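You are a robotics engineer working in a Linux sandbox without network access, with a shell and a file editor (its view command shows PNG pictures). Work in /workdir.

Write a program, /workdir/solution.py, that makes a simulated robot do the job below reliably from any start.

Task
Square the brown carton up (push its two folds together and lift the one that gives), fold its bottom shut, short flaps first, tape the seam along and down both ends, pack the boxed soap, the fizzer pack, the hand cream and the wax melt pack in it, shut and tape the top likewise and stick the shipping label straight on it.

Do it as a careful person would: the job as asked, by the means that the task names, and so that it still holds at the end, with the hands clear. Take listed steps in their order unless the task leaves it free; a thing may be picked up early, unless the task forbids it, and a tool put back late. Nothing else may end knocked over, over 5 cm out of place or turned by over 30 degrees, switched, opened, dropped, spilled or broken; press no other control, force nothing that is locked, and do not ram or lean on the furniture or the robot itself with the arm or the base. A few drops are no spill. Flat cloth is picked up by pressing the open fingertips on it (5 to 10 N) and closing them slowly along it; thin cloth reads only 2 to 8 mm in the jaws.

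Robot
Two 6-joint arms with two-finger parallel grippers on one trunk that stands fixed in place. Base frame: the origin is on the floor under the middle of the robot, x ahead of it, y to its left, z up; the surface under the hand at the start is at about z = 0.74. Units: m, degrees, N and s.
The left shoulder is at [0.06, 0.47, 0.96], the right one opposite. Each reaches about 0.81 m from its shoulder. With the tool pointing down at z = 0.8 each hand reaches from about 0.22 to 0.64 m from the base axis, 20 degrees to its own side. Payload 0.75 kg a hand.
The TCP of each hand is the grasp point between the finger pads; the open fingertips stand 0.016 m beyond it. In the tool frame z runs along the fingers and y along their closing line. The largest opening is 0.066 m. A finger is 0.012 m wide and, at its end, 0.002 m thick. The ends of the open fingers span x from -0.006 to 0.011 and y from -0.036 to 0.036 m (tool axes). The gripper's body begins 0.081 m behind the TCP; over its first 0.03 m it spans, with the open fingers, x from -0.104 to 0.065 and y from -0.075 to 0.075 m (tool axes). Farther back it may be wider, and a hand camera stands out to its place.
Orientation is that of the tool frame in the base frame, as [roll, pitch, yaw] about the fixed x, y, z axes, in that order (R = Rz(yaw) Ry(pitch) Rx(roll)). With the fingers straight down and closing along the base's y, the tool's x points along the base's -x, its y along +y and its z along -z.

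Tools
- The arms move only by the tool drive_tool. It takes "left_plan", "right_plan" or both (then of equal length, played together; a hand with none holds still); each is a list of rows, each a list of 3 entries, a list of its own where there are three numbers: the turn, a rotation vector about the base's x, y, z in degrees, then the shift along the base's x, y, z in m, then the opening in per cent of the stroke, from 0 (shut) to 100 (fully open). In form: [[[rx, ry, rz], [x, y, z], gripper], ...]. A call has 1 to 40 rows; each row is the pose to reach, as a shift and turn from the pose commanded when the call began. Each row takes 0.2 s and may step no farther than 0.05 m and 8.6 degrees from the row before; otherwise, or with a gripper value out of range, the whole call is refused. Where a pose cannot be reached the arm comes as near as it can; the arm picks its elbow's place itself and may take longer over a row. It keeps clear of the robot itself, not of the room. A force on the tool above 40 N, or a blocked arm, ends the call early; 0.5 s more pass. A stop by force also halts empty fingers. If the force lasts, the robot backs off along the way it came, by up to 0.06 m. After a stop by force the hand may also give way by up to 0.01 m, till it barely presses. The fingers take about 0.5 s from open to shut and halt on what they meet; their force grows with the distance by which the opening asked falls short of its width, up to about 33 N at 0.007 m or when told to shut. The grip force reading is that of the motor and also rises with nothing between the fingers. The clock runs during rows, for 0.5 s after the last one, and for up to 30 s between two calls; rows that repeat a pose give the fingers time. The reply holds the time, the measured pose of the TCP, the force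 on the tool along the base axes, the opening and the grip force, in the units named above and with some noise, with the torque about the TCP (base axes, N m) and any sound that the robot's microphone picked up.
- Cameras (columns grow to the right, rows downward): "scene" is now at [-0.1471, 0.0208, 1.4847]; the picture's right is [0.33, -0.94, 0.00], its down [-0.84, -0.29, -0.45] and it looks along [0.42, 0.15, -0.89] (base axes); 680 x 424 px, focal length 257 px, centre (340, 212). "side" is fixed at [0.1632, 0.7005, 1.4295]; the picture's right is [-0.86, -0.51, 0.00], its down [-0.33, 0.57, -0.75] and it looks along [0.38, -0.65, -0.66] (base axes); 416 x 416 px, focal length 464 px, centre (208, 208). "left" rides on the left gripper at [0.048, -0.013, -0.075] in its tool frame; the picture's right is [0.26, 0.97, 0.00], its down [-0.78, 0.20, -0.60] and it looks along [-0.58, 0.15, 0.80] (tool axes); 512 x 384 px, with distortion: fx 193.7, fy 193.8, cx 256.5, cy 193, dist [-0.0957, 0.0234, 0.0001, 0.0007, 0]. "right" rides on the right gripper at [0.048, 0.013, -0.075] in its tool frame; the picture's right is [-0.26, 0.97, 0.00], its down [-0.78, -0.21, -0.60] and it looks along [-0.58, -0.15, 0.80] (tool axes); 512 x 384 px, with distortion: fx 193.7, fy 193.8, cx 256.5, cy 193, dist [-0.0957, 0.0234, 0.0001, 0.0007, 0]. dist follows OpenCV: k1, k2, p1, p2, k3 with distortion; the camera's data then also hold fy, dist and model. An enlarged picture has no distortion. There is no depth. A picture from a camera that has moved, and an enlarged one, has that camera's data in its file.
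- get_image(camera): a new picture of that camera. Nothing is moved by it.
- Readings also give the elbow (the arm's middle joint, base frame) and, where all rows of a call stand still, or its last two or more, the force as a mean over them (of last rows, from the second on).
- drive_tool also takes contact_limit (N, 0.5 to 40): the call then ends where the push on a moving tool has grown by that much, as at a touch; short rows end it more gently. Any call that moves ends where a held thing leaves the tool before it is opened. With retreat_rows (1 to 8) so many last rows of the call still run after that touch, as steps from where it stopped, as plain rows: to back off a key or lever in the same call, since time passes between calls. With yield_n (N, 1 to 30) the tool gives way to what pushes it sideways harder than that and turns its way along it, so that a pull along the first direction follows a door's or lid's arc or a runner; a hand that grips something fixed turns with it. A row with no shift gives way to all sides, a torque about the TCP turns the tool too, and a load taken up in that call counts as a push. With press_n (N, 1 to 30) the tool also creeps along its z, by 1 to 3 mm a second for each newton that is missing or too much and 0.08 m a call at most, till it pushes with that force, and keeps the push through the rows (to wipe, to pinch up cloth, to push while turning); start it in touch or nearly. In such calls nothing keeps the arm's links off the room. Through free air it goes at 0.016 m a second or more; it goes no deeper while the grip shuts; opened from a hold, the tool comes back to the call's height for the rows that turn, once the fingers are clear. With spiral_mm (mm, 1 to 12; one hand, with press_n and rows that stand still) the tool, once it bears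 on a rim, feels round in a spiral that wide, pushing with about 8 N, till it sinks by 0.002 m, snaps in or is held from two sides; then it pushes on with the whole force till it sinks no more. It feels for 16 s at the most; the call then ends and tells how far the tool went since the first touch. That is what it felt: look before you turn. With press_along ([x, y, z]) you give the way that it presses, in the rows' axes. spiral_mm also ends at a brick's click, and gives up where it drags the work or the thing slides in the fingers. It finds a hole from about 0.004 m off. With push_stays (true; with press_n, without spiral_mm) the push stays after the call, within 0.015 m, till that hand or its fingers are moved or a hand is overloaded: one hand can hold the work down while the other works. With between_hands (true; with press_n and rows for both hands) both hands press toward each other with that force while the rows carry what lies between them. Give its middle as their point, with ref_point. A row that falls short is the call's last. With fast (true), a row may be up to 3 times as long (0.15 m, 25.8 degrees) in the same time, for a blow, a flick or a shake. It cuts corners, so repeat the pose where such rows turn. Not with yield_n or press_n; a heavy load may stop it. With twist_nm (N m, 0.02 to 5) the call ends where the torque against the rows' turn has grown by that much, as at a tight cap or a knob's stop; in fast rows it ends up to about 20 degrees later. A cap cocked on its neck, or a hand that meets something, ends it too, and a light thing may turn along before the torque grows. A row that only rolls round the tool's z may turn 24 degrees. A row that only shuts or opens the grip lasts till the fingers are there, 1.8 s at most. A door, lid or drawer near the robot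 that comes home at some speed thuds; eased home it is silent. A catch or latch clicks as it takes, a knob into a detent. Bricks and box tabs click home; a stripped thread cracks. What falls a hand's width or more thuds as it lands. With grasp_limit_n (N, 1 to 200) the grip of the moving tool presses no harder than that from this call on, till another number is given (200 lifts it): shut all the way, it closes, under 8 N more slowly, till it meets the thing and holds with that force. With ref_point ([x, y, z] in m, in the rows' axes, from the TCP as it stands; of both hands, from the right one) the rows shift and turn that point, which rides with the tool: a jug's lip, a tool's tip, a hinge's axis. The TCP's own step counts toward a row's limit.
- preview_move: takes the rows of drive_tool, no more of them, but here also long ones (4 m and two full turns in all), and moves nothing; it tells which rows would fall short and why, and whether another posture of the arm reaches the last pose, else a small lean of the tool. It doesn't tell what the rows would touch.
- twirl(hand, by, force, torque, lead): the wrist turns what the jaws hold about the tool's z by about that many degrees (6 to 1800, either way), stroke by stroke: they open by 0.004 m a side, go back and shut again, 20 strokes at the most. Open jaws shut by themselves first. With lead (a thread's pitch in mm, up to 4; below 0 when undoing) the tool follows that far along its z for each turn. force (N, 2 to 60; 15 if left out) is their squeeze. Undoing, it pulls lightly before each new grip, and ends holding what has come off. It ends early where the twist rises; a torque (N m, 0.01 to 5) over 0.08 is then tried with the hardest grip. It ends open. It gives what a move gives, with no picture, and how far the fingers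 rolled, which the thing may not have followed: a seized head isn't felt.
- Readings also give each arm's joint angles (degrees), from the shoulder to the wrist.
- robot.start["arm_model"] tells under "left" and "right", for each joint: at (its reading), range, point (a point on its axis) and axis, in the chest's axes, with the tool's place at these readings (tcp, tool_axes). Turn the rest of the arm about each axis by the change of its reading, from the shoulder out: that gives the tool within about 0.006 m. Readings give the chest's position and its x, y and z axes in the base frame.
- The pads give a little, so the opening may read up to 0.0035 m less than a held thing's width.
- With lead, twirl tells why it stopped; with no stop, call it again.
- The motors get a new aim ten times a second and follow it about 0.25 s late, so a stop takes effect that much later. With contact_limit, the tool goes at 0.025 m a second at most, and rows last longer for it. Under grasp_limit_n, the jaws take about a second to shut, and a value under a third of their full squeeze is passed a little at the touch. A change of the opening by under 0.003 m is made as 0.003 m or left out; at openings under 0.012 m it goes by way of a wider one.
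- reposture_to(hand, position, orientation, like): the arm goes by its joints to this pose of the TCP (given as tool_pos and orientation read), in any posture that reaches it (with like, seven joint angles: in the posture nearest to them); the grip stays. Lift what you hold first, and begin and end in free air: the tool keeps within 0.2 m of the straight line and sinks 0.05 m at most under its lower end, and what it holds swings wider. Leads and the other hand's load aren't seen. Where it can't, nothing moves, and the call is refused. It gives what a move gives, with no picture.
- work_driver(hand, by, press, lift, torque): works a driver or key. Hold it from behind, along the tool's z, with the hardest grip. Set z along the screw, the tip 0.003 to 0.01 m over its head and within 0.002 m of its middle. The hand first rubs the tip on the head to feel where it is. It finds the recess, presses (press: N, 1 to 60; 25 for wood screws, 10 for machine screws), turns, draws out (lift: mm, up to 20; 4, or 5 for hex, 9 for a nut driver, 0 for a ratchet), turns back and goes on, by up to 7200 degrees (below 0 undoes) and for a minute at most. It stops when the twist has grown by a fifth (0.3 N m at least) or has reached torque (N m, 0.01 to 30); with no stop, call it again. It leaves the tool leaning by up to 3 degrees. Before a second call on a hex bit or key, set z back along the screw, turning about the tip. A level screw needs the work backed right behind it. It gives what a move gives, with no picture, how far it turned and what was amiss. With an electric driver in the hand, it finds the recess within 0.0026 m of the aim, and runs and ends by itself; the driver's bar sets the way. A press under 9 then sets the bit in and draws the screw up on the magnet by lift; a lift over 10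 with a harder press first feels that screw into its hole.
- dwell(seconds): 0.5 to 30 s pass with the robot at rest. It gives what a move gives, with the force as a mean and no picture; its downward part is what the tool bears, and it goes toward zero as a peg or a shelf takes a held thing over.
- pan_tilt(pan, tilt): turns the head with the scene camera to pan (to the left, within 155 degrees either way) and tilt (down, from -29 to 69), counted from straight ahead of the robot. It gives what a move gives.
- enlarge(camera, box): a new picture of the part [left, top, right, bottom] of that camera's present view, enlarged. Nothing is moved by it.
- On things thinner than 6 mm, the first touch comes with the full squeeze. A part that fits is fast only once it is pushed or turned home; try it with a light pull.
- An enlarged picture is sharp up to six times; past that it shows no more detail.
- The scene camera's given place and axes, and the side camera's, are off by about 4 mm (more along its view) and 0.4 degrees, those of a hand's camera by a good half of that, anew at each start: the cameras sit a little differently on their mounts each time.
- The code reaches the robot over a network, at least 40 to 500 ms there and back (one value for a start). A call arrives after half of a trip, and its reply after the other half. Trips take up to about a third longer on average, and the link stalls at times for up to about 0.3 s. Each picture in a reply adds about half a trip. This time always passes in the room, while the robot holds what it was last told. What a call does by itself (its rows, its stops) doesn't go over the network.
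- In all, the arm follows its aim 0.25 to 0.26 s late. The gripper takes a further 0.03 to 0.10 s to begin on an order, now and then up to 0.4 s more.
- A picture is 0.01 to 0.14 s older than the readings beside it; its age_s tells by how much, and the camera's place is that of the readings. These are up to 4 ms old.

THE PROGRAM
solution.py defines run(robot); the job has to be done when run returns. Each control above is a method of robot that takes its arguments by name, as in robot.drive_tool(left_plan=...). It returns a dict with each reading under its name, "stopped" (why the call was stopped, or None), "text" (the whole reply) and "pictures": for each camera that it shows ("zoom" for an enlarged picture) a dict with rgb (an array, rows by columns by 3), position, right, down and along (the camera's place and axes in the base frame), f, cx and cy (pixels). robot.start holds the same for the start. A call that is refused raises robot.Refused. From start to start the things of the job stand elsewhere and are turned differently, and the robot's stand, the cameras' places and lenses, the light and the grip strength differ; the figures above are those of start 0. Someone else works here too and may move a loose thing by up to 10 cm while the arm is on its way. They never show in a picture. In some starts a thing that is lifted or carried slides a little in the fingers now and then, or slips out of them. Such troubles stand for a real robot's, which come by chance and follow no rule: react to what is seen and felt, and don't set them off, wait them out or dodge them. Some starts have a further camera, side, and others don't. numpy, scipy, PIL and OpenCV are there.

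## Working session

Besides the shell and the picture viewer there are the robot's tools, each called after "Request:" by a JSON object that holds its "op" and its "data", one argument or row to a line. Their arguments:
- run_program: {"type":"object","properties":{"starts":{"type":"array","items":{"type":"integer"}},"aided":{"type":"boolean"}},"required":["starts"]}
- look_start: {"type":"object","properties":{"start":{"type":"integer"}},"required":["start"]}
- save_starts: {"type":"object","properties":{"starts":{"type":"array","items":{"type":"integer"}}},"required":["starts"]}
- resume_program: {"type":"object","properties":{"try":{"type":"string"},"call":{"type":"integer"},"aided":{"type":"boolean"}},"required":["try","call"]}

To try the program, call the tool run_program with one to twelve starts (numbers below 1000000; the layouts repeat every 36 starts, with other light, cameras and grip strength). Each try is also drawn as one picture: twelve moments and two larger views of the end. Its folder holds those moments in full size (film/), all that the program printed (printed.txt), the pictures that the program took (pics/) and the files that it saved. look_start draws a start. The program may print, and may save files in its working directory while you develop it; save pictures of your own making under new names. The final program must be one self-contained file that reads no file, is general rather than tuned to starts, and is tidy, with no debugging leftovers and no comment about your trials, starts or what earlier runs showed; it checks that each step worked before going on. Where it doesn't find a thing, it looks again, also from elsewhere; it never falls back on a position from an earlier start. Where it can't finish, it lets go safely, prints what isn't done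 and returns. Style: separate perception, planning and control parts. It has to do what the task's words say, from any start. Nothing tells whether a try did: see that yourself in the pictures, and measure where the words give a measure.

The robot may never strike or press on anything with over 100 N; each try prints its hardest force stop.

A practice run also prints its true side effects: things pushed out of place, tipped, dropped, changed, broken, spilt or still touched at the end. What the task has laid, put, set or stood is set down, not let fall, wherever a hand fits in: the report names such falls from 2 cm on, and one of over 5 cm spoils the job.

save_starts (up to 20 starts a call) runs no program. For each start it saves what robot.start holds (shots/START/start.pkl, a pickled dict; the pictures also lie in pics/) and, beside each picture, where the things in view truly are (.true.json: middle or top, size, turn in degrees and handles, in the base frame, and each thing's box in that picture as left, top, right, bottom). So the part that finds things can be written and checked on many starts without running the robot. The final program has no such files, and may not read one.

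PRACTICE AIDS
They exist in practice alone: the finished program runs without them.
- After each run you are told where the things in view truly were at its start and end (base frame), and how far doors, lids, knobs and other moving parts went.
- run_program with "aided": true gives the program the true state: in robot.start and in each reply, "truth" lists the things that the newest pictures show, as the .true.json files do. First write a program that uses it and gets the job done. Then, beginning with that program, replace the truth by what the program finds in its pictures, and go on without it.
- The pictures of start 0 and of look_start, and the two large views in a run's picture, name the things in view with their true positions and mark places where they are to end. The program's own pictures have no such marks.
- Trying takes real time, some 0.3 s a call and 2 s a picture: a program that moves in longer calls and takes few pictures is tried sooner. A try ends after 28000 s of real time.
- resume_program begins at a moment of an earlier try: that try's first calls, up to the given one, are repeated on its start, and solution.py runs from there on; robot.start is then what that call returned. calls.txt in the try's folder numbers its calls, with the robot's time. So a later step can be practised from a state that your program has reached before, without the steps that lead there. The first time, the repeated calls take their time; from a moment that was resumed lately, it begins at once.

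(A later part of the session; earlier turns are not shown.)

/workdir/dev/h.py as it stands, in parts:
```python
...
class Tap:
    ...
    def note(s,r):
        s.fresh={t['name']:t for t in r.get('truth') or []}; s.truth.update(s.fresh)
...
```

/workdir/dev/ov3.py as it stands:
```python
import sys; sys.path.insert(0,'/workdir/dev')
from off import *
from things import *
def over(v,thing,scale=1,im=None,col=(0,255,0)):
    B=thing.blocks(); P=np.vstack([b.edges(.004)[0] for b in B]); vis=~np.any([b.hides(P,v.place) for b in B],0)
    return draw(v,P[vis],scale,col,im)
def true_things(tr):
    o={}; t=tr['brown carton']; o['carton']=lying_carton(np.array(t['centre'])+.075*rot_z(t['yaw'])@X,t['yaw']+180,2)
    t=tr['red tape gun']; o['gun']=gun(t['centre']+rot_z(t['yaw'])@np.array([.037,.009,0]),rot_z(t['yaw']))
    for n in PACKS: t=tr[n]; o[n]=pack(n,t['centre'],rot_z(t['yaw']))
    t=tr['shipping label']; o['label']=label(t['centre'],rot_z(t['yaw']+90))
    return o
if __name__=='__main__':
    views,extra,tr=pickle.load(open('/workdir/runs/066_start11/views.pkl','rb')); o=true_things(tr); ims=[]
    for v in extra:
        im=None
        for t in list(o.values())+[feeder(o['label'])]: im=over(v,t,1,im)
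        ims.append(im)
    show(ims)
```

```bash
cd /workdir && dev/p <<'E'
sub('routes','''opening, push, TIP_CORNER)


def behind_handle''','''opening, push, HEEL)


def behind_handle''')
sub('routes','''PAD = np.array([0.0025, 0.0, 0.009])''','''HEEL = np.array([0.011, 0.0, 0.009])  # the lowest point of fingers that lean far over
PAD = np.array([0.0025, 0.0, 0.009])''')
sub('planning','KNOB_REACH = 0.745','KNOB_REACH = 0.74')
note('097: aided 0,3,5 ok; 4 failed at knob pinch (fixed: HEEL tip)')
E
W=200 dev/t 097_start4 515 644 | sed -E 's/lag.*F/F/' | awk -F'|' '$2!=l{print; l=$2}' | cut -c1-130 | head -20; W=150 dev/l 097_start5 328 425 | grep -v "set down" | head -60; cat dev/t3.py | head -40
```

```text
[515] R p[341.2,-600.9,1096.6] F[4,-2,2] w13 | [0.379, -0.028, 0.792] y-137.0 t90
[519] L p[530.5,207.1,830.7] F[0,1,1] w0 | [0.379, -0.028, 0.792] y-137.0 t90 batf=90 frtf=90 lebf=90 letf=90 lew=92
[521] L p[547.6,160.3,784.7] F[-4,3,2] w0 | [0.379, -0.028, 0.792] y-137.0 t90 babf=90 batf=90 frbf=90 frtf=90 lebf=90 letf=90 lew
[525] L p[342.5,600.0,1097.2] F[0,-1,-3] w0 | [0.379, -0.028, 0.792] y-137.0 t90
[526] R p[639.8,-13.5,844.9] F[-8,-6,2] w49 | [0.379, -0.028, 0.792] y-137.0 t90 frbf=90 frtf=90 lebf=90 letf=90 lew=92
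[533] L p[333.5,596.4,1147.1] F[-2,-1,-4] w13 | [0.379, -0.028, 0.792] y-137.0 t90 batf=90 frbf=90 frtf=90 lebf=90 letf=90 lew=92
[536] R p[344.0,-600.8,1097.0] F[3,-1,2] w13 | [0.379, -0.028, 0.792] y-137.0 t90
[540] L p[533.3,181.4,832.1] F[0,-1,1] w0 | [0.379, -0.028, 0.792] y-137.0 t90 babf=90 batf=90 frbf=90 frtf=90 lebf=90 letf=90 lew
[546] L p[344.7,602.4,1096.5] F[3,0,-1] w0 | [0.379, -0.028, 0.792] y-137.0 t90
[547] R p[650.8,-25.2,844.3] F[-9,-5,2] w49 | [0.379, -0.028, 0.792] y-137.0 t90 frbf=90 frtf=90 lebf=90 letf=90 lew=92
[556] L p[335.1,598.4,1145.4] F[-3,0,-4] w13 | [0.379, -0.028, 0.792] y-137.0 t90 batf=90 frbf=90 frtf=90 lebf=90 letf=90 lew=92
[559] R p[344.0,-601.1,1095.5] F[3,-1,1] w13 | [0.379, -0.028, 0.792] y-137.0 t90
[563] L p[532.1,157.4,831.2] F[-1,-1,0] w0 | [0.379, -0.028, 0.792] y-137.0 t90 babf=90 batf=90 frbf=90 frtf=90 lebf=90 letf=90 le
[565] L p[599.5,38.8,788.8] F[-6,4,3] w0 | [0.379, -0.028, 0.792] y-137.0 t90 babf=90 frbf=90 frtf=90 lebf=90 letf=90 lew=92
[566] L p[591.0,52.4,827.9] F[4,-3,-3] w0 | [0.379, -0.028, 0.792] y-137.0 t90 batf=90 frbf=90 frtf=90 lebf=90 letf=90 lew=92
[570] L p[344.5,601.5,1097.5] F[3,2,2] w0 | [0.379, -0.028, 0.792] y-137.0 t90
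[571] R p[661.8,-37.0,843.8] F[-8,-6,2] w49 | [0.379, -0.028, 0.792] y-137.0 t90 frbf=90 frtf=90 lebf=90 letf=90 lew=92
[583] R p[607.5,-87.4,910.6] F[-1,-1,-3] w13 | [0.379, -0.028, 0.792] y-137.0 t90 batf=90 frbf=90 frtf=90 lebf=90 letf=90 lew=92
[584] L p[346.6,602.8,1094.4] F[1,0,2] w13 | [0.379, -0.028, 0.792] y-137.0 t90 frbf=90 frtf=90 lebf=90 letf=90 lew=92
[585] R p[342.7,-603.0,1093.1] F[4,-2,2] w13 | [0.379, -0.028, 0.792] y-137.0 t90
[328] packed off [3.075 2.558 0. ]
[328] plan take the wax melt pack 7 
[331] track wax melt pack 0 (0.563,0.296,0.761 y8.9) | true [0.567 0.297 0.761] y9.0 t0
[331] plan take the wax melt pack 7 
[335] pack width 0.0511
[336] plan put the wax melt pack in -1 
[340] hold wax melt pack 10
[341] track carton 0 (0.334,0.001,0.793 y50.1) sh92 fl[0, 0, -56, -60] | true [0.395, -0.05, 0.792] y-130.0 t90 babf=90 batf=-56 frtf=-61 lebf=90 letf
[341] plan put the wax melt pack in -1 
[348] packed off [-2.539 4.995 0. ]
[348] plan take the fizzer pack 10 
[351] track fizzer pack 0 (0.572,0.217,0.767 y8.9) | true [0.576 0.218 0.767] y9.0 t0
[351] plan take the fizzer pack 10 
[357] pack width 0.0413
[358] plan put the fizzer pack in 5 
[359] drive_tool ['heard: thud', 'stopped in row 6 (left hand): the held thing left the tool; the commanded pose is now the measured one']
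[359] TROUBLE Traceback (most recent call last):
[373] track gun 1 (0.598,-0.038,0.769 y-59.2) | true 
[375] seek fizzer pack (0.561,0.242,0.767 y20.2) | true [0.566 0.243 0.767] y20.0 t0
[375] track fizzer pack 50 (0.561,0.242,0.767 y20.2) | true [0.566 0.243 0.767] y20.0 t0
[375] plan take the fizzer pack 10 
[378] track fizzer pack 0 (0.561,0.242,0.767 y20.2) | true [0.566 0.243 0.767] y20.0 t0
[378] plan take the fizzer pack 10 
[384] pack width 0.0413
[385] plan put the fizzer pack in 5 
[386] drive_tool ['stopped in row 5 (left hand): the held thing left the tool; the commanded pose is now the measured one']
[386] TROUBLE Traceback (most recent call last):
[400] track gun 0 (0.598,-0.038,0.769 y-59.0) | true 
[402] seek fizzer pack (0.572,0.136,0.759 y12.9) | true [0.577 0.137 0.759] y13.0 t180
[402] track fizzer pack 121 (0.572,0.136,0.759 y12.9) | true [0.577 0.137 0.759] y13.0 t180
[402] plan take the fizzer pack 10 
[405] track fizzer pack 0 (0.572,0.135,0.759 y12.9) | true [0.577 0.137 0.759] y13.0 t180
[405] plan take the fizzer pack 10 
[411] pack width 0.0412
[412] plan put the fizzer pack in 5 
[414] hold fizzer pack 8
[415] track carton 3 (0.332,0.003,0.793 y50.1) sh92 fl[0, 0, -56, -60] | true [0.393, -0.048, 0.792] y-130.0 t90 babf=90 batf=-56 frbf=90 frtf=-61 let
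[415] plan put the fizzer pack in 6 
[423] packed off [2.684 5.299 0. ]
[423] == 9 fold the top shut
import sys,time; sys.path.insert(0,'/workdir/dev')
from ov3 import *
from planning import *
L=pickle.load(open('/workdir/dev/lay23.pkl','rb'))
f=lambda t:f'({t.place[0]:.3f},{t.place[1]:.3f},{t.yaw:.0f})'
for k in [int(a) for a in sys.argv[1:]] or range(23):
    o=dict(L[k]); clutter=o.pop('clutter'); b=Bench(o,o.pop('edge'),lambda *y:.42); t0=time.time(); s=f'{k:2} '
    flat,m=plan_opening(b); s+=f'open {f(flat)} {m*1000:.0f} '; o['carton']=tube_from(flat)
    W,m=plan_standing(b,False); s+=f'| W {f(W)} {m*1000:.0f} '; o['carton']=W
    g,m=plan_gun(gun_options(b),W)
    if g: s+=f"| gun {f(o['gun'])}>{f(g[0])} t{g[1]} {m*1000:.0f} k{plan_stance(o['gun'],g[0],b.solids('gun'))[1]*1000:.0f} "; o['gun']=g[0]
    o['carton']=W.folded(90,90)
    l,m=plan_lying(b); s+=f'| L {f(l)} {m*1000:.0f} '; o['carton']=l
    W,m=plan_standing(b,True); s+=f'| W2 {f(W)} {m*1000:.0f} '; g,m=plan_gun(gun_options(b),W); s+=f'{f(g[0])} {m*1000:.0f}' if g else ''
    print(s,f'{time.time()-t0:.0f}s',flush=True)
```

```bash
cd /workdir && wc -l src/*.py && ls runs 2>/dev/null | tail; ls
```

```text
   213 src/control.py
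   161 src/finding.py
   216 src/fitting.py
   143 src/geometry.py
   575 src/job.py
   394 src/planning.py
   333 src/routes.py
   236 src/things.py
   207 src/vision.py
   297 src/worker.py
  2775 total
096_start4
096_start5
096_start6
096_start8
097_start0
097_start3
097_start4
097_start5
098_start4
099_start4
build.py
dev
dry.py
m.py
pics
runs
shots
solution.py
src
start0
```

```bash
cd /workdir && cat src/job.py
```

```text
from worker import *

# ======================================================================
# The job, step by step
# ======================================================================

ATTEMPTS, SLIPS = 4, 8  # failures and slips that a step may have
SHORT_WALLS, LONG_WALLS = (0, 1), (2, 3)
GUN_WEIGHT, GUN_MASS_CENTRE = 5.2, np.array([-0.017, -0.014, -0.003])


class Job(Worker):

    def __init__(self, robot):
        super().__init__(robot)
        self.gun_home, self.attempt = None, 0
        self.turning = None  # the carton before and after the turn that it is being given

    @property
    def carton(self):
        return self.things["carton"]

    def steps(self):
        return [("look round", self.look_round),
                ("square the carton up", self.square_up),
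                ("stand it bottom up", lambda: self.stand_up(shut=False)),
                ("fold the bottom shut", self.fold_flaps),
                ("tape the bottom", self.tape_seam),
                ("lay the carton down", self.lay_down),
                ("stand it upright", lambda: self.stand_up(shut=True)),
                ("spread the top flaps", self.spread_flaps),
                ("pack the four things", self.pack_all),
                ("fold the top shut", self.fold_flaps),
                ("tape the top", self.tape_seam),
                ("put the tape gun back", self.return_gun),
                ("stick the label on", self.stick_label)]

    def carry_out(self, name, step):
        """Try a step a few times; tells whether it worked."""
        self.turning, self.attempt, slips = None, 0, 0
        while self.attempt - slips < ATTEMPTS and slips < SLIPS:
            try:
                step()
                return True
            except Exception as trouble:
                print(f"Trying to {name}: {trouble}.")
                self.robot.say("TROUBLE", __import__("traceback").format_exc(limit=-3))
                for _ in range(2):
                        self.back_off()
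                        break
                if isinstance(trouble, Spoilt):
                    break
                self.attempt, slips = self.attempt + 1, slips + isinstance(trouble, Slipped)
        return False

    def look_round(self):
        self.calibrate()
        self.seek("carton", find_flat_carton, (0.35, 0.05, TABLE), 0.7)
        self.gun_home = self.seek("gun", find_gun, (0.62, -0.08, TABLE), 0.6)
        self.seek("label", find_label, (0.38, -0.25, FEEDER_TOP), 0.45)
        for name in PACKS:
            self.seek(name, lambda sights, others: find_pack(name, sights, others, lambda spot: TABLE + BOARD), (0.53, 0.28, TABLE), 0.75)
        front, side = self.look((0.28, 0.07, TABLE), 0.6), self.look((0.45, 0.5, TABLE), 0.5)
        self.bench = Bench(self.things, find_bench_edge(front), functools.partial(find_bare_depth, side))

    # ---- squaring up

    def square_up(self):
        if self.attempt:
            self.inspect_carton(*(self.carton.changed(shear) for shear in (2, 30, 85)), shears=np.arange(2, 125, 3))
            if 70 < self.carton.shear < 110:
                return
        self.slide_carton()
        floors = self.feel_table()
        self.open_carton(floors)
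        self.overfold(floors)

    def slide_carton(self):
        """Slide the flat carton to where both hands have room at its folds."""
        wary = 0.005 * self.attempt
        goal, room = plan_opening(self.bench, wary)
        checked((goal, room), "square the carton up", -0.02)
        for allowance in (0.004, 0.004, 0.006, 0.008, 0.01):
            if min(opening_margins(self.bench, self.carton, wary)) > min(room, ROOM) - allowance and gap(self.carton, goal) < 0.03:
                return
            spots = plan_sliding(self.carton, goal, self.bench.solids("carton"))
            self.drag("carton", functools.partial(sliding, spots=spots), goal, 4)
        raise Failure("the flat carton does not slide to where there is room")

    def feel_table(self):
        """Set the fingertips beside the folds; tells how much higher than TABLE each hand finds the table."""
        flat = self.approach("carton", lambda carton: beside_folds(carton, FEELING_GAP, dict.fromkeys(HANDS, 0.03)))
        self.move_both([beside_folds(flat, FEELING_GAP, dict.fromkeys(HANDS, 0.016))], step=0.01)
        self.settle(*HANDS)
        self.move_both([beside_folds(flat, FEELING_GAP, dict.fromkeys(HANDS, 0.006))], step=0.005)
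        heights, floors = dict.fromkeys(HANDS, 0.003), {}
        while len(floors) < 2:
            if min(heights.values()) < -0.009:
                raise Failure("the fingertips do not find the table")
            self.move_both([beside_folds(flat, FEELING_GAP, heights, -2 * Z)], step=0.003, hold=2)
            for hand in set(HANDS) - set(floors):
                if self.arms.force(hand)[2] > 7:
                    floors[hand] = heights[hand] - self.lag(hand)[2]
                else:
                    heights[hand] -= 0.0015
        if max(floors.values()) > 0.006:
            raise Failure("a hand meets something above the table")
        self.move_both([beside_folds(flat, FEELING_GAP, {"left": floors["left"] + 0.0025, "right": floors["right"] + 0.008})], step=0.003)
        self.settle(*HANDS, tolerance=0.0008)
        self.robot.say("floors", floors)
        return floors

    def meet_folds(self, floors):
        """Set the left fingertips down at their fold, and bring the right ones against the very crease of theirs.

        Tells by how much the right hand had to be aimed higher for that.
        """
        flat, lift = self.carton, 0.0
        self.move("left", [left_stop(flat, floors["left"] + 0.003, push=-flat.axes[:, 0])], step=0.005)
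        self.move("left", [left_stop(flat, floors["left"], push=-2 * flat.axes[:, 0] - 6 * Z)], step=0.003, hold=2)
        for _ in range(4):
            self.move("right", [opening(flat, floors, 2, 2, lift)["right"]], step=0.005, hold=2)
            short = self.lag("right")[2] - lift + 0.001
            self.robot.say("short", short)
            if abs(short) < 0.0015:
                break
            lift += short
            self.move("right", [right_fold(flat, 2, floors["right"] + 0.0028 + lift, FEELING_GAP)], step=0.005)
        return lift

    def open_carton(self, floors):
        """Push the folds together and lift the right one."""
        flat, most = self.carton, min(18 + 4 * self.attempt, 26)
        for stage in ([(2, 12, self.meet_folds(floors))], [(10, 12, 0.003)], [(10, most, 0.003)], [(20, most, 0.004)], [(30, 14, 0.004)],
                      [(45, 11, 0.004)], [(60, 9, 0.004), (70, 8, 0.004), (80, 8, 0.004)]):
            self.move_both([opening(flat, floors, *row) for row in stage], step=0.005, hold=2)
            if norm(self.lag("right")) > 0.025:
                raise Failure("the fold did not give")
        middle = lower_crease(flat, 1) - (LENGTH + WIDTH * cosd(80)) / 2 * flat.axes[:, 0]
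        if self.inspect_carton(lying_carton(middle, flat.yaw, 80), flat, shears=np.arange(2, 100, 3)).shear < 65:
            raise Failure("the carton has not opened")

    def overfold(self, floors):
        """Bend the creases past square, so that the carton stays open."""
        tube = tube_from(self.carton)
        left = tube.axes[:, 0]
        self.move("left", [left_stop(self.carton, floors["left"] + 0.002, 0.005), left_stop(self.carton, floors["left"] + 0.009, 0.005)], step=0.004)
        self.move_both([{"left": left_stop(tube, floors["left"] + 0.009, push=-4 * left),
                         "right": right_fold(tube, 80, CARD, push=4 * left - 3 * Z)}], step=0.008, hold=2)
        self.move("right", [overfolding(tube, 82)], step=0.004)
        self.things["carton"] = tube
        self.withdraw("left", 0.015 * left + 0.02 * Z)
        self.park("left")
        self.move("right", [overfolding(tube, angle) for angle in range(84, 136, 3)], step=0.006, hold=10)
        self.move("right", [right_fold(tube, angle, CARD + up) for angle, up in ((130, 0), (120, 0.001), (110, 0.002), (100, 0.004))], step=0.006)
        self.withdraw("right", 0.03 * Z - 0.015 * left)
        if not 70 < self.inspect_carton(tube.changed(shear=85), shears=np.arange(20, 125, 3)).shear < 110:
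            raise Failure("the carton does not stay open")

    # ---- turning over

    def stand_up(self, shut):
        """Roll the lying carton onto its far end, by the flap on top of the near one."""
        self.park("left")
        if self.attempt and self.stands():
            return
        self.review()
        standing = checked(plan_standing(self.bench, shut), "stand the carton up")
        lying = self.approach("carton", lambda carton: {"right": raised(rolling(carton, standing, 0, -0.006, 0.045, 100), 0.06 * Z)})
        self.turning = standing, lying
        self.move("right", [rolling(lying, standing, 0, -0.006, 0.045, 100)])
        self.settle("right")
        self.move("right", [rolling(lying, standing, 0, -0.006, 0, 100)], step=0.01)
        self.move("right", [rolling(lying, standing, 0, -0.006)], hold=4)
        self.robot.say("pinch", self.arms.width("right"))
        self.move("right", [rolling(lying, standing, angle, min(0.018, angle / 800)) for angle in range(5, 91, 5)])
        self.move("right", [rolling(lying, standing, 90, 0.003)], step=0.004)
        self.robot.say("pinch", self.arms.width("right"))
        self.move("right", [rolling(lying, standing, 90, 0.003, 0, 50)], hold=3)
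        self.move("right", [rolling(lying, standing, 90, 0, 0.06, 50)])
        if not self.stands():
            raise Failure("the carton still lies on its side")

    def stands(self):
        """Whether the carton, which was to be turned, stands on an end."""
        return self.inspect_carton(*self.turning or [self.carton], shears=np.arange(60, 121, 3)).axes[2, 2] > 0.7

    def lay_down(self):
        """Take the carton between the hands and tip it onto its side."""
        if self.attempt and not self.stands():
            return
        self.review()
        lying = checked(plan_lying(self.bench), "lay the carton down")
        self.track("carton")
        standing = self.carton
        self.turning = standing, lying
        self.go_both({hand: raised(waypoint, 0.03 * Z) for hand, waypoint in squeezing(standing, 0.03).items()}, WRIST_BEND)
        self.move_both([squeezing(standing, 0.015)], step=0.01)
        self.settle(*HANDS)
        self.move_both([squeezing(standing), squeezing(standing, 0, 9)], step=0.005, hold=2)

        def carry(carried, angle, clear=0.015):
            return squeezing(tipped(standing, lying, carried, angle, clear), 0, 9)

        self.move_both([carry(0, 0)], step=0.004, hold=0)
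        self.move_both([carry(part, 0) for part in np.linspace(0.1, 1, 10)] + [carry(1, angle) for angle in range(5, 91, 5)])
        self.move_both([carry(1, 90, 0)], step=0.004)
        down = tipped(standing, lying, 1, 90, 0)
        self.move_both([squeezing(down), squeezing(down, 0.02)], step=0.006)
        self.move_both([{hand: raised(waypoint, 0.08 * Z) for hand, waypoint in squeezing(down, 0.025).items()}])
        if self.stands():
            raise Failure("the carton still stands")

    # ---- flaps

    def fold_flaps(self):
        if self.attempt:
            for walls, angles in ((LONG_WALLS, np.arange(-90, 92, 3)), (SHORT_WALLS, np.arange(0, 130, 3))):
                self.inspect_carton(self.carton, walls=walls, angles=angles)
        if self.carton.flaps[1, :2].min() < 84 and self.carton.flaps[1, 2:].max() < 15:
            self.fold_short_flaps()
        self.fold_long_flaps()

    def fold_short_flaps(self):
        """Bend the short flaps in past level and hold them there, till they stay down."""
        most = np.full(2, 145.0)
        for enough in (85, 84, 80):
            carton = self.approach("carton", lambda carton: short_flaps(carton, 0, 0, 0.04, 0.11))
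            begin = int(max(0, carton.flaps[1, :2].min() - 10))
            self.move_both([short_flaps(carton, angle, off=0.015) for angle in (*range(0, begin, 20), begin)])
            self.settle(*HANDS)
            self.move_both([short_flaps(carton, np.minimum(angle, most), np.interp(angle, [0, 40], [1, 4]))
                            for angle in np.arange(begin, most.max() + 5, 5)], step=0.006, hold=2)
            self.wait(20)
            self.move_both([short_flaps(carton, angle) for angle in range(140, 74, -10)]
                           + [short_flaps(carton, 75, off=0.06), short_flaps(carton, 20, 0, 0.06, 0.12)], step=0.01)
            rest = self.inspect_carton(carton.changed(90).folded(85, carton.flaps[1, 2]), walls=SHORT_WALLS,
                                       angles=np.arange(0, 130, 3), hands=HANDS).flaps[1, :2]
            if rest.min() >= enough:
                return
            most = np.minimum(most + np.clip(90 - rest, 0, 7), 155)
        raise Failure("the short flaps do not stay down")

    def fold_long_flaps(self):
        begin = int(min(0, self.carton.flaps[1, 2:].min()))
        shift = plan_long_fold(self.carton, begin, self.bench.solids("carton")) * self.carton.axes[:, 0]
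        carton = self.approach("carton", lambda carton: round_long_flaps(carton.shifted(shift, 0), begin)[0]).shifted(shift, 0)
        self.move_both(round_long_flaps(carton, begin)[1:])
        self.settle(*HANDS)
        for angles in (range(begin, 41, 5), range(45, 91, 5)):
            self.move_both([long_flaps(carton, angle, np.interp(angle - begin, [0, 30], [1, 3]) + np.interp(angle, [-30, 30], [0, 3]))
                            for angle in angles], step=0.005)
            self.robot.say("lag", [self.lag(h) for h in HANDS])
            if max(norm(self.lag(hand)) for hand in HANDS) > 0.022:
                raise Failure("the long flaps jam on the short ones")
        self.wait(10)
        self.move_both([long_flaps(carton, angle) for angle in range(85, 29, -10)] + [long_flaps(carton, 30, 0, 0.04, 0.1)], step=0.008)
        if self.inspect_carton(self.carton.folded(90, 48), walls=LONG_WALLS, angles=np.arange(-70, 92, 3)).flaps[1, 2:].min() < 35:
            raise Failure("the long flaps spring back too far")

    def spread_flaps(self):
        """Bend the long top flaps outward, out of the way of the packing hand."""
        carton = self.approach("carton", lambda carton: spreading(carton, 0, 0, 0.012, 0.12))
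        self.move_both([spreading(carton, 0, off=0.012)])
        self.settle(*HANDS)
        self.move_both([spreading(carton, angle, np.interp(angle, [0, 30], [1, 5])) for angle in range(0, 106, 5)], step=0.005)
        self.wait(3)
        self.move_both([spreading(carton, angle) for angle in range(95, 29, -10)] + [spreading(carton, 30, 0, 0.02, 0.12)], step=0.008)
        self.things["carton"] = carton.folded(0, -58)
        self.park("right")
        if self.inspect_carton(self.carton, walls=LONG_WALLS, angles=np.arange(-100, 40, 3)).flaps[1, 2:].max() > -35:
< truncated lines 273-279 >
...lf.attempt:
            self.inspect_carton(self.carton.folded(90, 48), self.carton.folded(90, 90))
        if not self.held["left"]:
            self.take_gun()
        self.run_tape()
        self.put_back("left")
        self.check_tape()

    def take_gun(self):
        """Take the gun by its handle, dragging it within reach first."""
        self.review()
        self.track("gun")
        for enough in (0.004, 0.003, 0.001, 0.0, 0.0):
            option, room = plan_gun(gun_options(self.bench, may_drag=False), self.carton)
            if room < enough:
                self.shift_gun(checked(plan_gun(gun_options(self.bench), self.carton), "take the tape gun")[0])
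                continue
            tool, tilt, _ = option
            self.go("left", raised(gun_grasp(tool, tilt), 0.05 * Z))
            self.settle("left")
            if self.track("gun", "left") < 0.012:
                break
        else:
            raise Failure("the tape gun cannot be brought within reach")
        tool = self.things["gun"]
        grasp = gun_grasp(tool, tilt)
        self.move("left", [grasp], step=0.006, hold=2)
        self.move("left", [gun_grasp(tool, tilt, 0)], hold=5, grasp_limit_n=14)
        self.robot.say("gun width", self.arms.width("left"), "tilt", tilt)
        self.feel_gun()
        self.pick_up("left", "gun", usual_hold(), grasp)
        self.hold_gun(usual_hold())
        self.move("left", [raised(grasp, (0.012 + 0.2 * sind(GUN_SWIVEL - tilt)) * Z, 0)], step=0.005, hold=2)
        self.move("left", [(None,)], hold=3, grasp_limit_n=200)
        self.move("left", [raised(grasp, 0.16 * Z - 0.04 * tool.axes[:, 0], 0)], step=0.01, hold=3)
        self.check_gun()

    def push_gun(self):
        """Push the gun along by the end of its handle."""
        way = checked(plan_gun_push(self.things["gun"], self.bench.solids("gun")), "push the tape gun")
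        tool = self.approach("gun", lambda tool: {"left": behind_handle(tool, 0.015, 0.05)})
        self.move("left", [behind_handle(tool, 0.015), behind_handle(tool, 0, force=3), behind_handle(tool, -way, force=3)], step=0.007)
        self.move("left", [behind_handle(tool, 0.012 - way), behind_handle(tool, 0.012 - way, 0.05)], step=0.01)
        self.things["gun"] = tool.shifted(way * tool.axes[:, 0], 0)
        self.track("gun")

    def shift_gun(self, goal):
        """Pinch the knob on the gun's hub with the right hand, and drag the gun to a goal."""
        def plan(tool):
            return plan_stance(tool, goal, self.bench.solids("gun"))

        for _ in range(3):
            if beyond_knob_reach(self.things["gun"]) > 0.004:
                self.push_gun()
        self.park("left")
        stance = checked(plan(self.things["gun"]), "drag the tape gun")
        tool = self.approach("gun", lambda tool: {"right": at_knob(tool, stance, 0.03, opening=75)}, "right")
        self.move("right", [at_knob(tool, stance, 0.008, opening=75), at_knob(tool, stance, 0, -4 * Z, 75)], step=0.005, hold=2)
        self.move("right", [at_knob(tool, stance, 0, -3 * Z)], hold=5, grasp_limit_n=30)
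        if abs(self.arms.width("right") - KNOB_WIDTH) > 0.005:
            raise Slipped("the tape gun's knob is not between the fingers")
        self.pull(lambda pose, *row: {"right": at_knob(pose, stance, *row)}, tool, goal, 3)
        self.move("right", [(self.arms.pose("right")[0], None, None, 0 * Z), (None, None, 75)], hold=3)
        self.withdraw("right", 0.04 * Z)
        self.things["gun"] = goal
        self.track("gun", "right")
        self.park("right")

    def hold_gun(self, held):
        self.held["left"] = "gun", held
        self.arms.load["left"], self.arms.point["left"] = (GUN_WEIGHT, held.at(GUN_MASS_CENTRE)), held.at(ROLLER)

    def feel_gun(self):
        if not 0.015 < self.arms.width("left") < 0.03:
            raise Failure("the tape gun's handle is not between the fingers")

    def check_gun(self):
        self.feel_gun()
        self.check_hold("left", self.glance("left"), np.outer((-5, -2.5, 0, 2.5, 5), Z))
        self.hold_gun(self.held["left"][1])
        t = in_hand(Thing([], np.zeros(3), np.eye(3)), self.held["left"][1].place, self.held["left"][1].axes)  # dev
        self.robot.say("tcp in gun", t.place * 1000, "swivel", np.degrees(np.arctan2(t.axes[0, 2], -t.axes[2, 2])))

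    def run_tape(self):
        """Hold the flaps down with the right hand and run the gun up the near wall, along the seam and down the far wall."""
        carton = self.carton

        def stroke(*rows, step=0.003, swing=2):
            """Tells where the roller has got to, from the seam's middle."""
            self.move("left", [taping(carton, self.held["left"][1], *row) for row in rows], step=step, swing=swing, hold=2)
            self.feel_gun()
            r = (self.carried("left").at(ROLLER) - seam_middle(carton)) @ carton.axes
            self.robot.say("roller", (r * 1000).round(), "F", self.arms.force("left"))
            return r

        def hold(*rows, step):
            self.move("right", [holding_shut(carton, *row) for row in rows], step=step, hold=2)

        self.go("left", taping(carton, self.held["left"][1], 0, 0.08, 85, aside=0.2))
        carton = self.approach("carton", lambda carton: {"right": holding_shut(carton, 0.07, 0.075)})
        hold((0.07, 0.036, 2), (0.07, 0.002, 8), step=0.004)
        hold(*[(0.07, 0.002, 8, twist) for twist in range(5, HOLDING_TWIST + 1, 5)], (0.07, 0.002, 16, HOLDING_TWIST), step=0.03)
        carton = self.inspect_carton(carton.folded(90, 90))
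        stroke((-0.08, 0.075, 90, (0, 0), 0, 0.16), (-0.145, 0.055, 90, (0, 0), 0, 0.05), (-0.145, 0.025, 90), (-0.145, -0.05, 90), step=0.015, swing=4)
        self.settle("left")
        self.check_gun()
        wall = HALF_LENGTH + ROLLER_RADIUS
        stroke((-wall, -0.057, 90), (-wall, -0.057, 90, (9, 0)), (-wall, -0.002, 90, (9, 1)))
        for up in np.arange(0.013, 0.03, 0.004):
            if stroke((-wall, up, 90, (9, 1)))[2] > 0.009:
                if stroke((-0.112, up + 0.002, 90, (5, -1)), (-0.1, 0.015, 90, (3, -8)), (-0.085, 0.015, 90, (2, -11)))[0] > -0.096:
                    break
        else:
            raise Failure("the tape gun's roller does not get over the carton's edge")
        stroke((-0.065, 0.015, 90, (2, -11)))
        hold(*[(0.07, up, 0, HOLDING_TWIST) for up in (0.004, 0.024)], (0.07, 0.054, 0, 45, -0.12), (-0.03, 0.084, 0, 30, -0.17), step=0.01)
        stroke((0, 0.015, 65, (2, -10)), (0.08, 0.015, 40, (2, -9)))
        self.track("carton")
        carton = self.carton
        hold((-0.06, 0.034), step=0.03)
        hold((-0.06, 0.002, 16), step=0.005)
        stroke((0.1, 0.015, 27, (2, -8), -1), (0.12, 0.015, 27, (1, -5), -1), (0.14, 0.011, 28, (0, -1)))
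        for depth in (-0.014, -0.025):
            if stroke((0.143, depth, 30), (wall, depth, 31, (-3, -1)), (wall, depth + 0.003, 33, (-7, -1), 1))[0] > wall - 0.022:
                break
            stroke((0.143, 0.015, 28))
        stroke((wall, -0.052, 33, (-8, -2), 1))
        stroke((wall, -0.052, 45, (-7, -1), 1), (wall, -0.052, 58, (-6, 0), 1))
        stroke((0.16, -0.047, 58, (0, 0), 1), (0.2, 0.055, 58, (0, 0), 1), step=0.006)
        self.withdraw("right", 0.05 * Z)
        self.park("right")

    def check_tape(self):
        carton = self.carton
        far_wall = carton.at(np.array([HALF_LENGTH, 0, 0.03]))
        sights = [self.look_from("left", far_wall, carton.axes[:, 0]), self.look(carton.place, 0.4)]
        carton = self.things["carton"] = find_carton(sights[1:], self.round_about("carton"), [carton]) or carton
        cover = tape_cover(sights, carton, [])
        self.robot.say("tape", cover)
        if (cover < 0.6).any():
            raise Failure("the tape does not cover the seam and both ends")

    def return_gun(self):
        self.track("gun")
        home = nearer("right", self.gun_home, beyond_knob_reach(self.gun_home))
        for _ in range(2):
            if gap(self.things["gun"], home) > 0.025:
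                self.shift_gun(home)
        if gap(self.things["gun"], self.gun_home) > 0.06:
            raise Failure("the tape gun is not back in its place")

    # ---- packing

    def pack_all(self):
        self.park("right")
        self.review()
        for name in sorted(set(PACKS) - self.packed, key=lambda name: norm(self.things[name].place - shoulder("left"))):
            self.take_pack(name)
            self.place_pack(name)
        for name in PACKS:
            del self.things[name]

    def take_pack(self, name):
        def plan(item):
            return plan_pack_grasp(item, self.bench.solids(name, "board"))

        if plan(self.things[name])[1] < 0.003:
            goal = checked(plan_pack_drag(self.things[name], self.bench.solids(name, "board")), f"pull the {name} nearer")
            self.drag(name, dragging, goal, 4, "left")
        item = self.approach(name, lambda item: {"left": drawn_up(checked(plan(item), f"take the {name}")[0], 0.04)}, "left")
        grasp, held = checked(plan(item), f"take the {name}")
        self.move("left", [drawn_up(grasp, 0.022)], step=0.008)
        self.settle("left")
        self.move("left", [grasp], step=0.005)
        if self.lag("left")[2] < -0.009:
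            raise Failure(f"the fingers have come down on the {name}")
        self.move("left", [raised(grasp, 0 * Z, 0)], hold=6, grasp_limit_n=12)
        self.robot.say("pack width", self.arms.width("left"))
        self.feel_pack(name, held)
        self.pick_up("left", name, held, grasp)
        self.move("left", [raised(grasp, 0.05 * Z, 0)], step=0.012)

    def feel_pack(self, name, held):
        if abs(self.arms.width("left") - gripped_width(held)) > 0.009:
            raise Failure(f"the {name} is not between the fingers")

    def place_pack(self, name):
        def plan():
            packed = all_blocks(self.things[other] for other in self.packed)
            way, item = checked(plan_pack_place(name, self.held["left"][1], self.carton, packed), f"put the {name} in")
            return [raised(waypoint, 0 * Z, 0) for waypoint in way], item, way

        self.go("left", plan()[0][0])
        self.settle("left")
        self.feel_pack(name, self.held["left"][1])
        self.check_hold("left", self.glance("left"), (0 * Z, 9 * X, -9 * X, 9 * Z, -9 * Z), lasting=True)
        self.track("carton")
        way_in, item, way_out = plan()
        self.move("left", way_in[:-1], step=0.015)
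        self.set_down("left", way_in[-1])
        self.move("left", [(None, None, way_out[-1][2], 0 * Z)], hold=3)
        self.give_up("left", item)
        self.move("left", way_out[-2::-1], step=0.015)
        sights = [self.glance("left"), self.look(self.carton.place, 0.4)]
        self.things[name] = best_fit([search(sights, item, 0.03, 30, self.round_about(name))], 0.4)
        if self.things[name] is None:
            self.things[name] = item
            raise Failure(f"the {name} is not seen in the carton")
        self.robot.say("packed off", (self.things[name].place - item.place) @ self.carton.axes * 1000)
        self.packed.add(name)

    # ---- the label

    def stick_label(self):
        self.park("left")
        self.track("carton")
        if not self.held["right"]:
            self.make_room_for_label()
            self.take_label()
        self.lay_label()
        self.park(*HANDS)
        stuck = best_fit([search([self.look(self.things["label"].place, 0.3)], self.things["label"], 0.04, 30)], THING_SEEN)
        self.robot.say("label", stuck and ((stuck.place - self.things["label"].place) @ self.carton.axes * 1000, stuck.yaw - self.carton.yaw))
        if stuck is None or abs(wrap(stuck.yaw - self.carton.yaw, 180)) > 6:
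            raise Spoilt("the label does not lie straight on the carton")

    def make_room_for_label(self):
        for _ in range(2):
            goal = checked(plan_labelling(self.bench), "lay the label on")
            if gap(goal, self.carton) > 0.001:
                self.drag("carton", dragging, goal, 7)
                self.park("left")

    def take_label(self):
        """Pinch the label's overhanging corner and peel it off the feeder."""
        def plan(sheet):
            return checked(plan_label_pinch(sheet, self.carton, self.bench.solids("carton", "label")), "take the label", -0.003)

        def hovering(sheet):
            held, peel = plan(sheet)
            return {"right": label_pinch(sheet, held, 70, 0.035, peel)}

        sheet = self.approach("label", hovering, "right")
        held, peel = plan(sheet)
        pinch = label_pinch(sheet, held, 70, 0, peel)
        self.move("right", [raised(pinch, -0.004 * Z)], step=0.005)
        self.settle("right")
        self.move("right", [raised(pinch, 0 * Z, 0)], hold=4, grasp_limit_n=200)
        self.pick_up("right", "label", held, pinch)
        self.move("right", [raised(pinch, 0.02 * Z, 0)], step=0.003)
        self.move("right", [raised(label_pinch(sheet, held), 0.085 * Z)], step=0.004)

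    def lay_label(self):
        """Lower the label till its free end lies on the carton, press that on, slip the fingers out and press the rest."""
        def plan():
            return checked(plan_label_place(self.held["right"][1], self.carton, self.bench.solids("carton")), "lay the label on")

        def pinching(*row):
            return label_laying(goal, self.held["right"][1], *row)

        def press(*places):
            self.move("left", [label_pressing(goal, along, *row) for along in places
                               for row in ((0.015,), (0.003,), (0, 8), (0, 8), (0.003,), (0.015,))][:-2], step=0.005, hold=2)

        for _ in range(4):
            goal = plan()
            self.go("right", pinching(0.065))
            self.settle("right")
            slid = self.check_hold("right", self.look(self.carried("right").place, 0.25))
            self.robot.say("label slid", slid)
            if max(slid, self.track("carton")) < 0.008:
                break
        goal = plan()
        self.move("right", [pinching(0.06), pinching(0.025), pinching(0.009)], step=0.003)
        away = [pinching(0.013, 20), pinching(0.013, 20, LABEL_SLIP), pinching(0.05, 20, LABEL_SLIP + 0.005), pinching(0.07, 20, 0.1)]
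        self.give_up("right", goal)
        self.go("left", label_pressing(goal, 0.038, 0.06))
        self.settle("left")
        press(0.042, 0.015)
        self.move("right", away[:1], hold=3)
        self.move("right", away[1:2], step=0.003)
        self.move("right", away[2:], step=0.01)
        self.withdraw("left", 0.015 * Z)
        press(-0.005, -0.038)
        self.withdraw("left", 0.05 * Z)


def run(robot):
    job = Job(robot)
    steps = job.steps()
    undone = [name for name, _ in steps]
    for name, step in steps:
        if job.carry_out(name, step):
            undone.remove(name)
        elif step != job.return_gun:
            break
    print("Not done: " + "; ".join(undone) + "." if undone else "The carton is packed, taped and labelled.")
```

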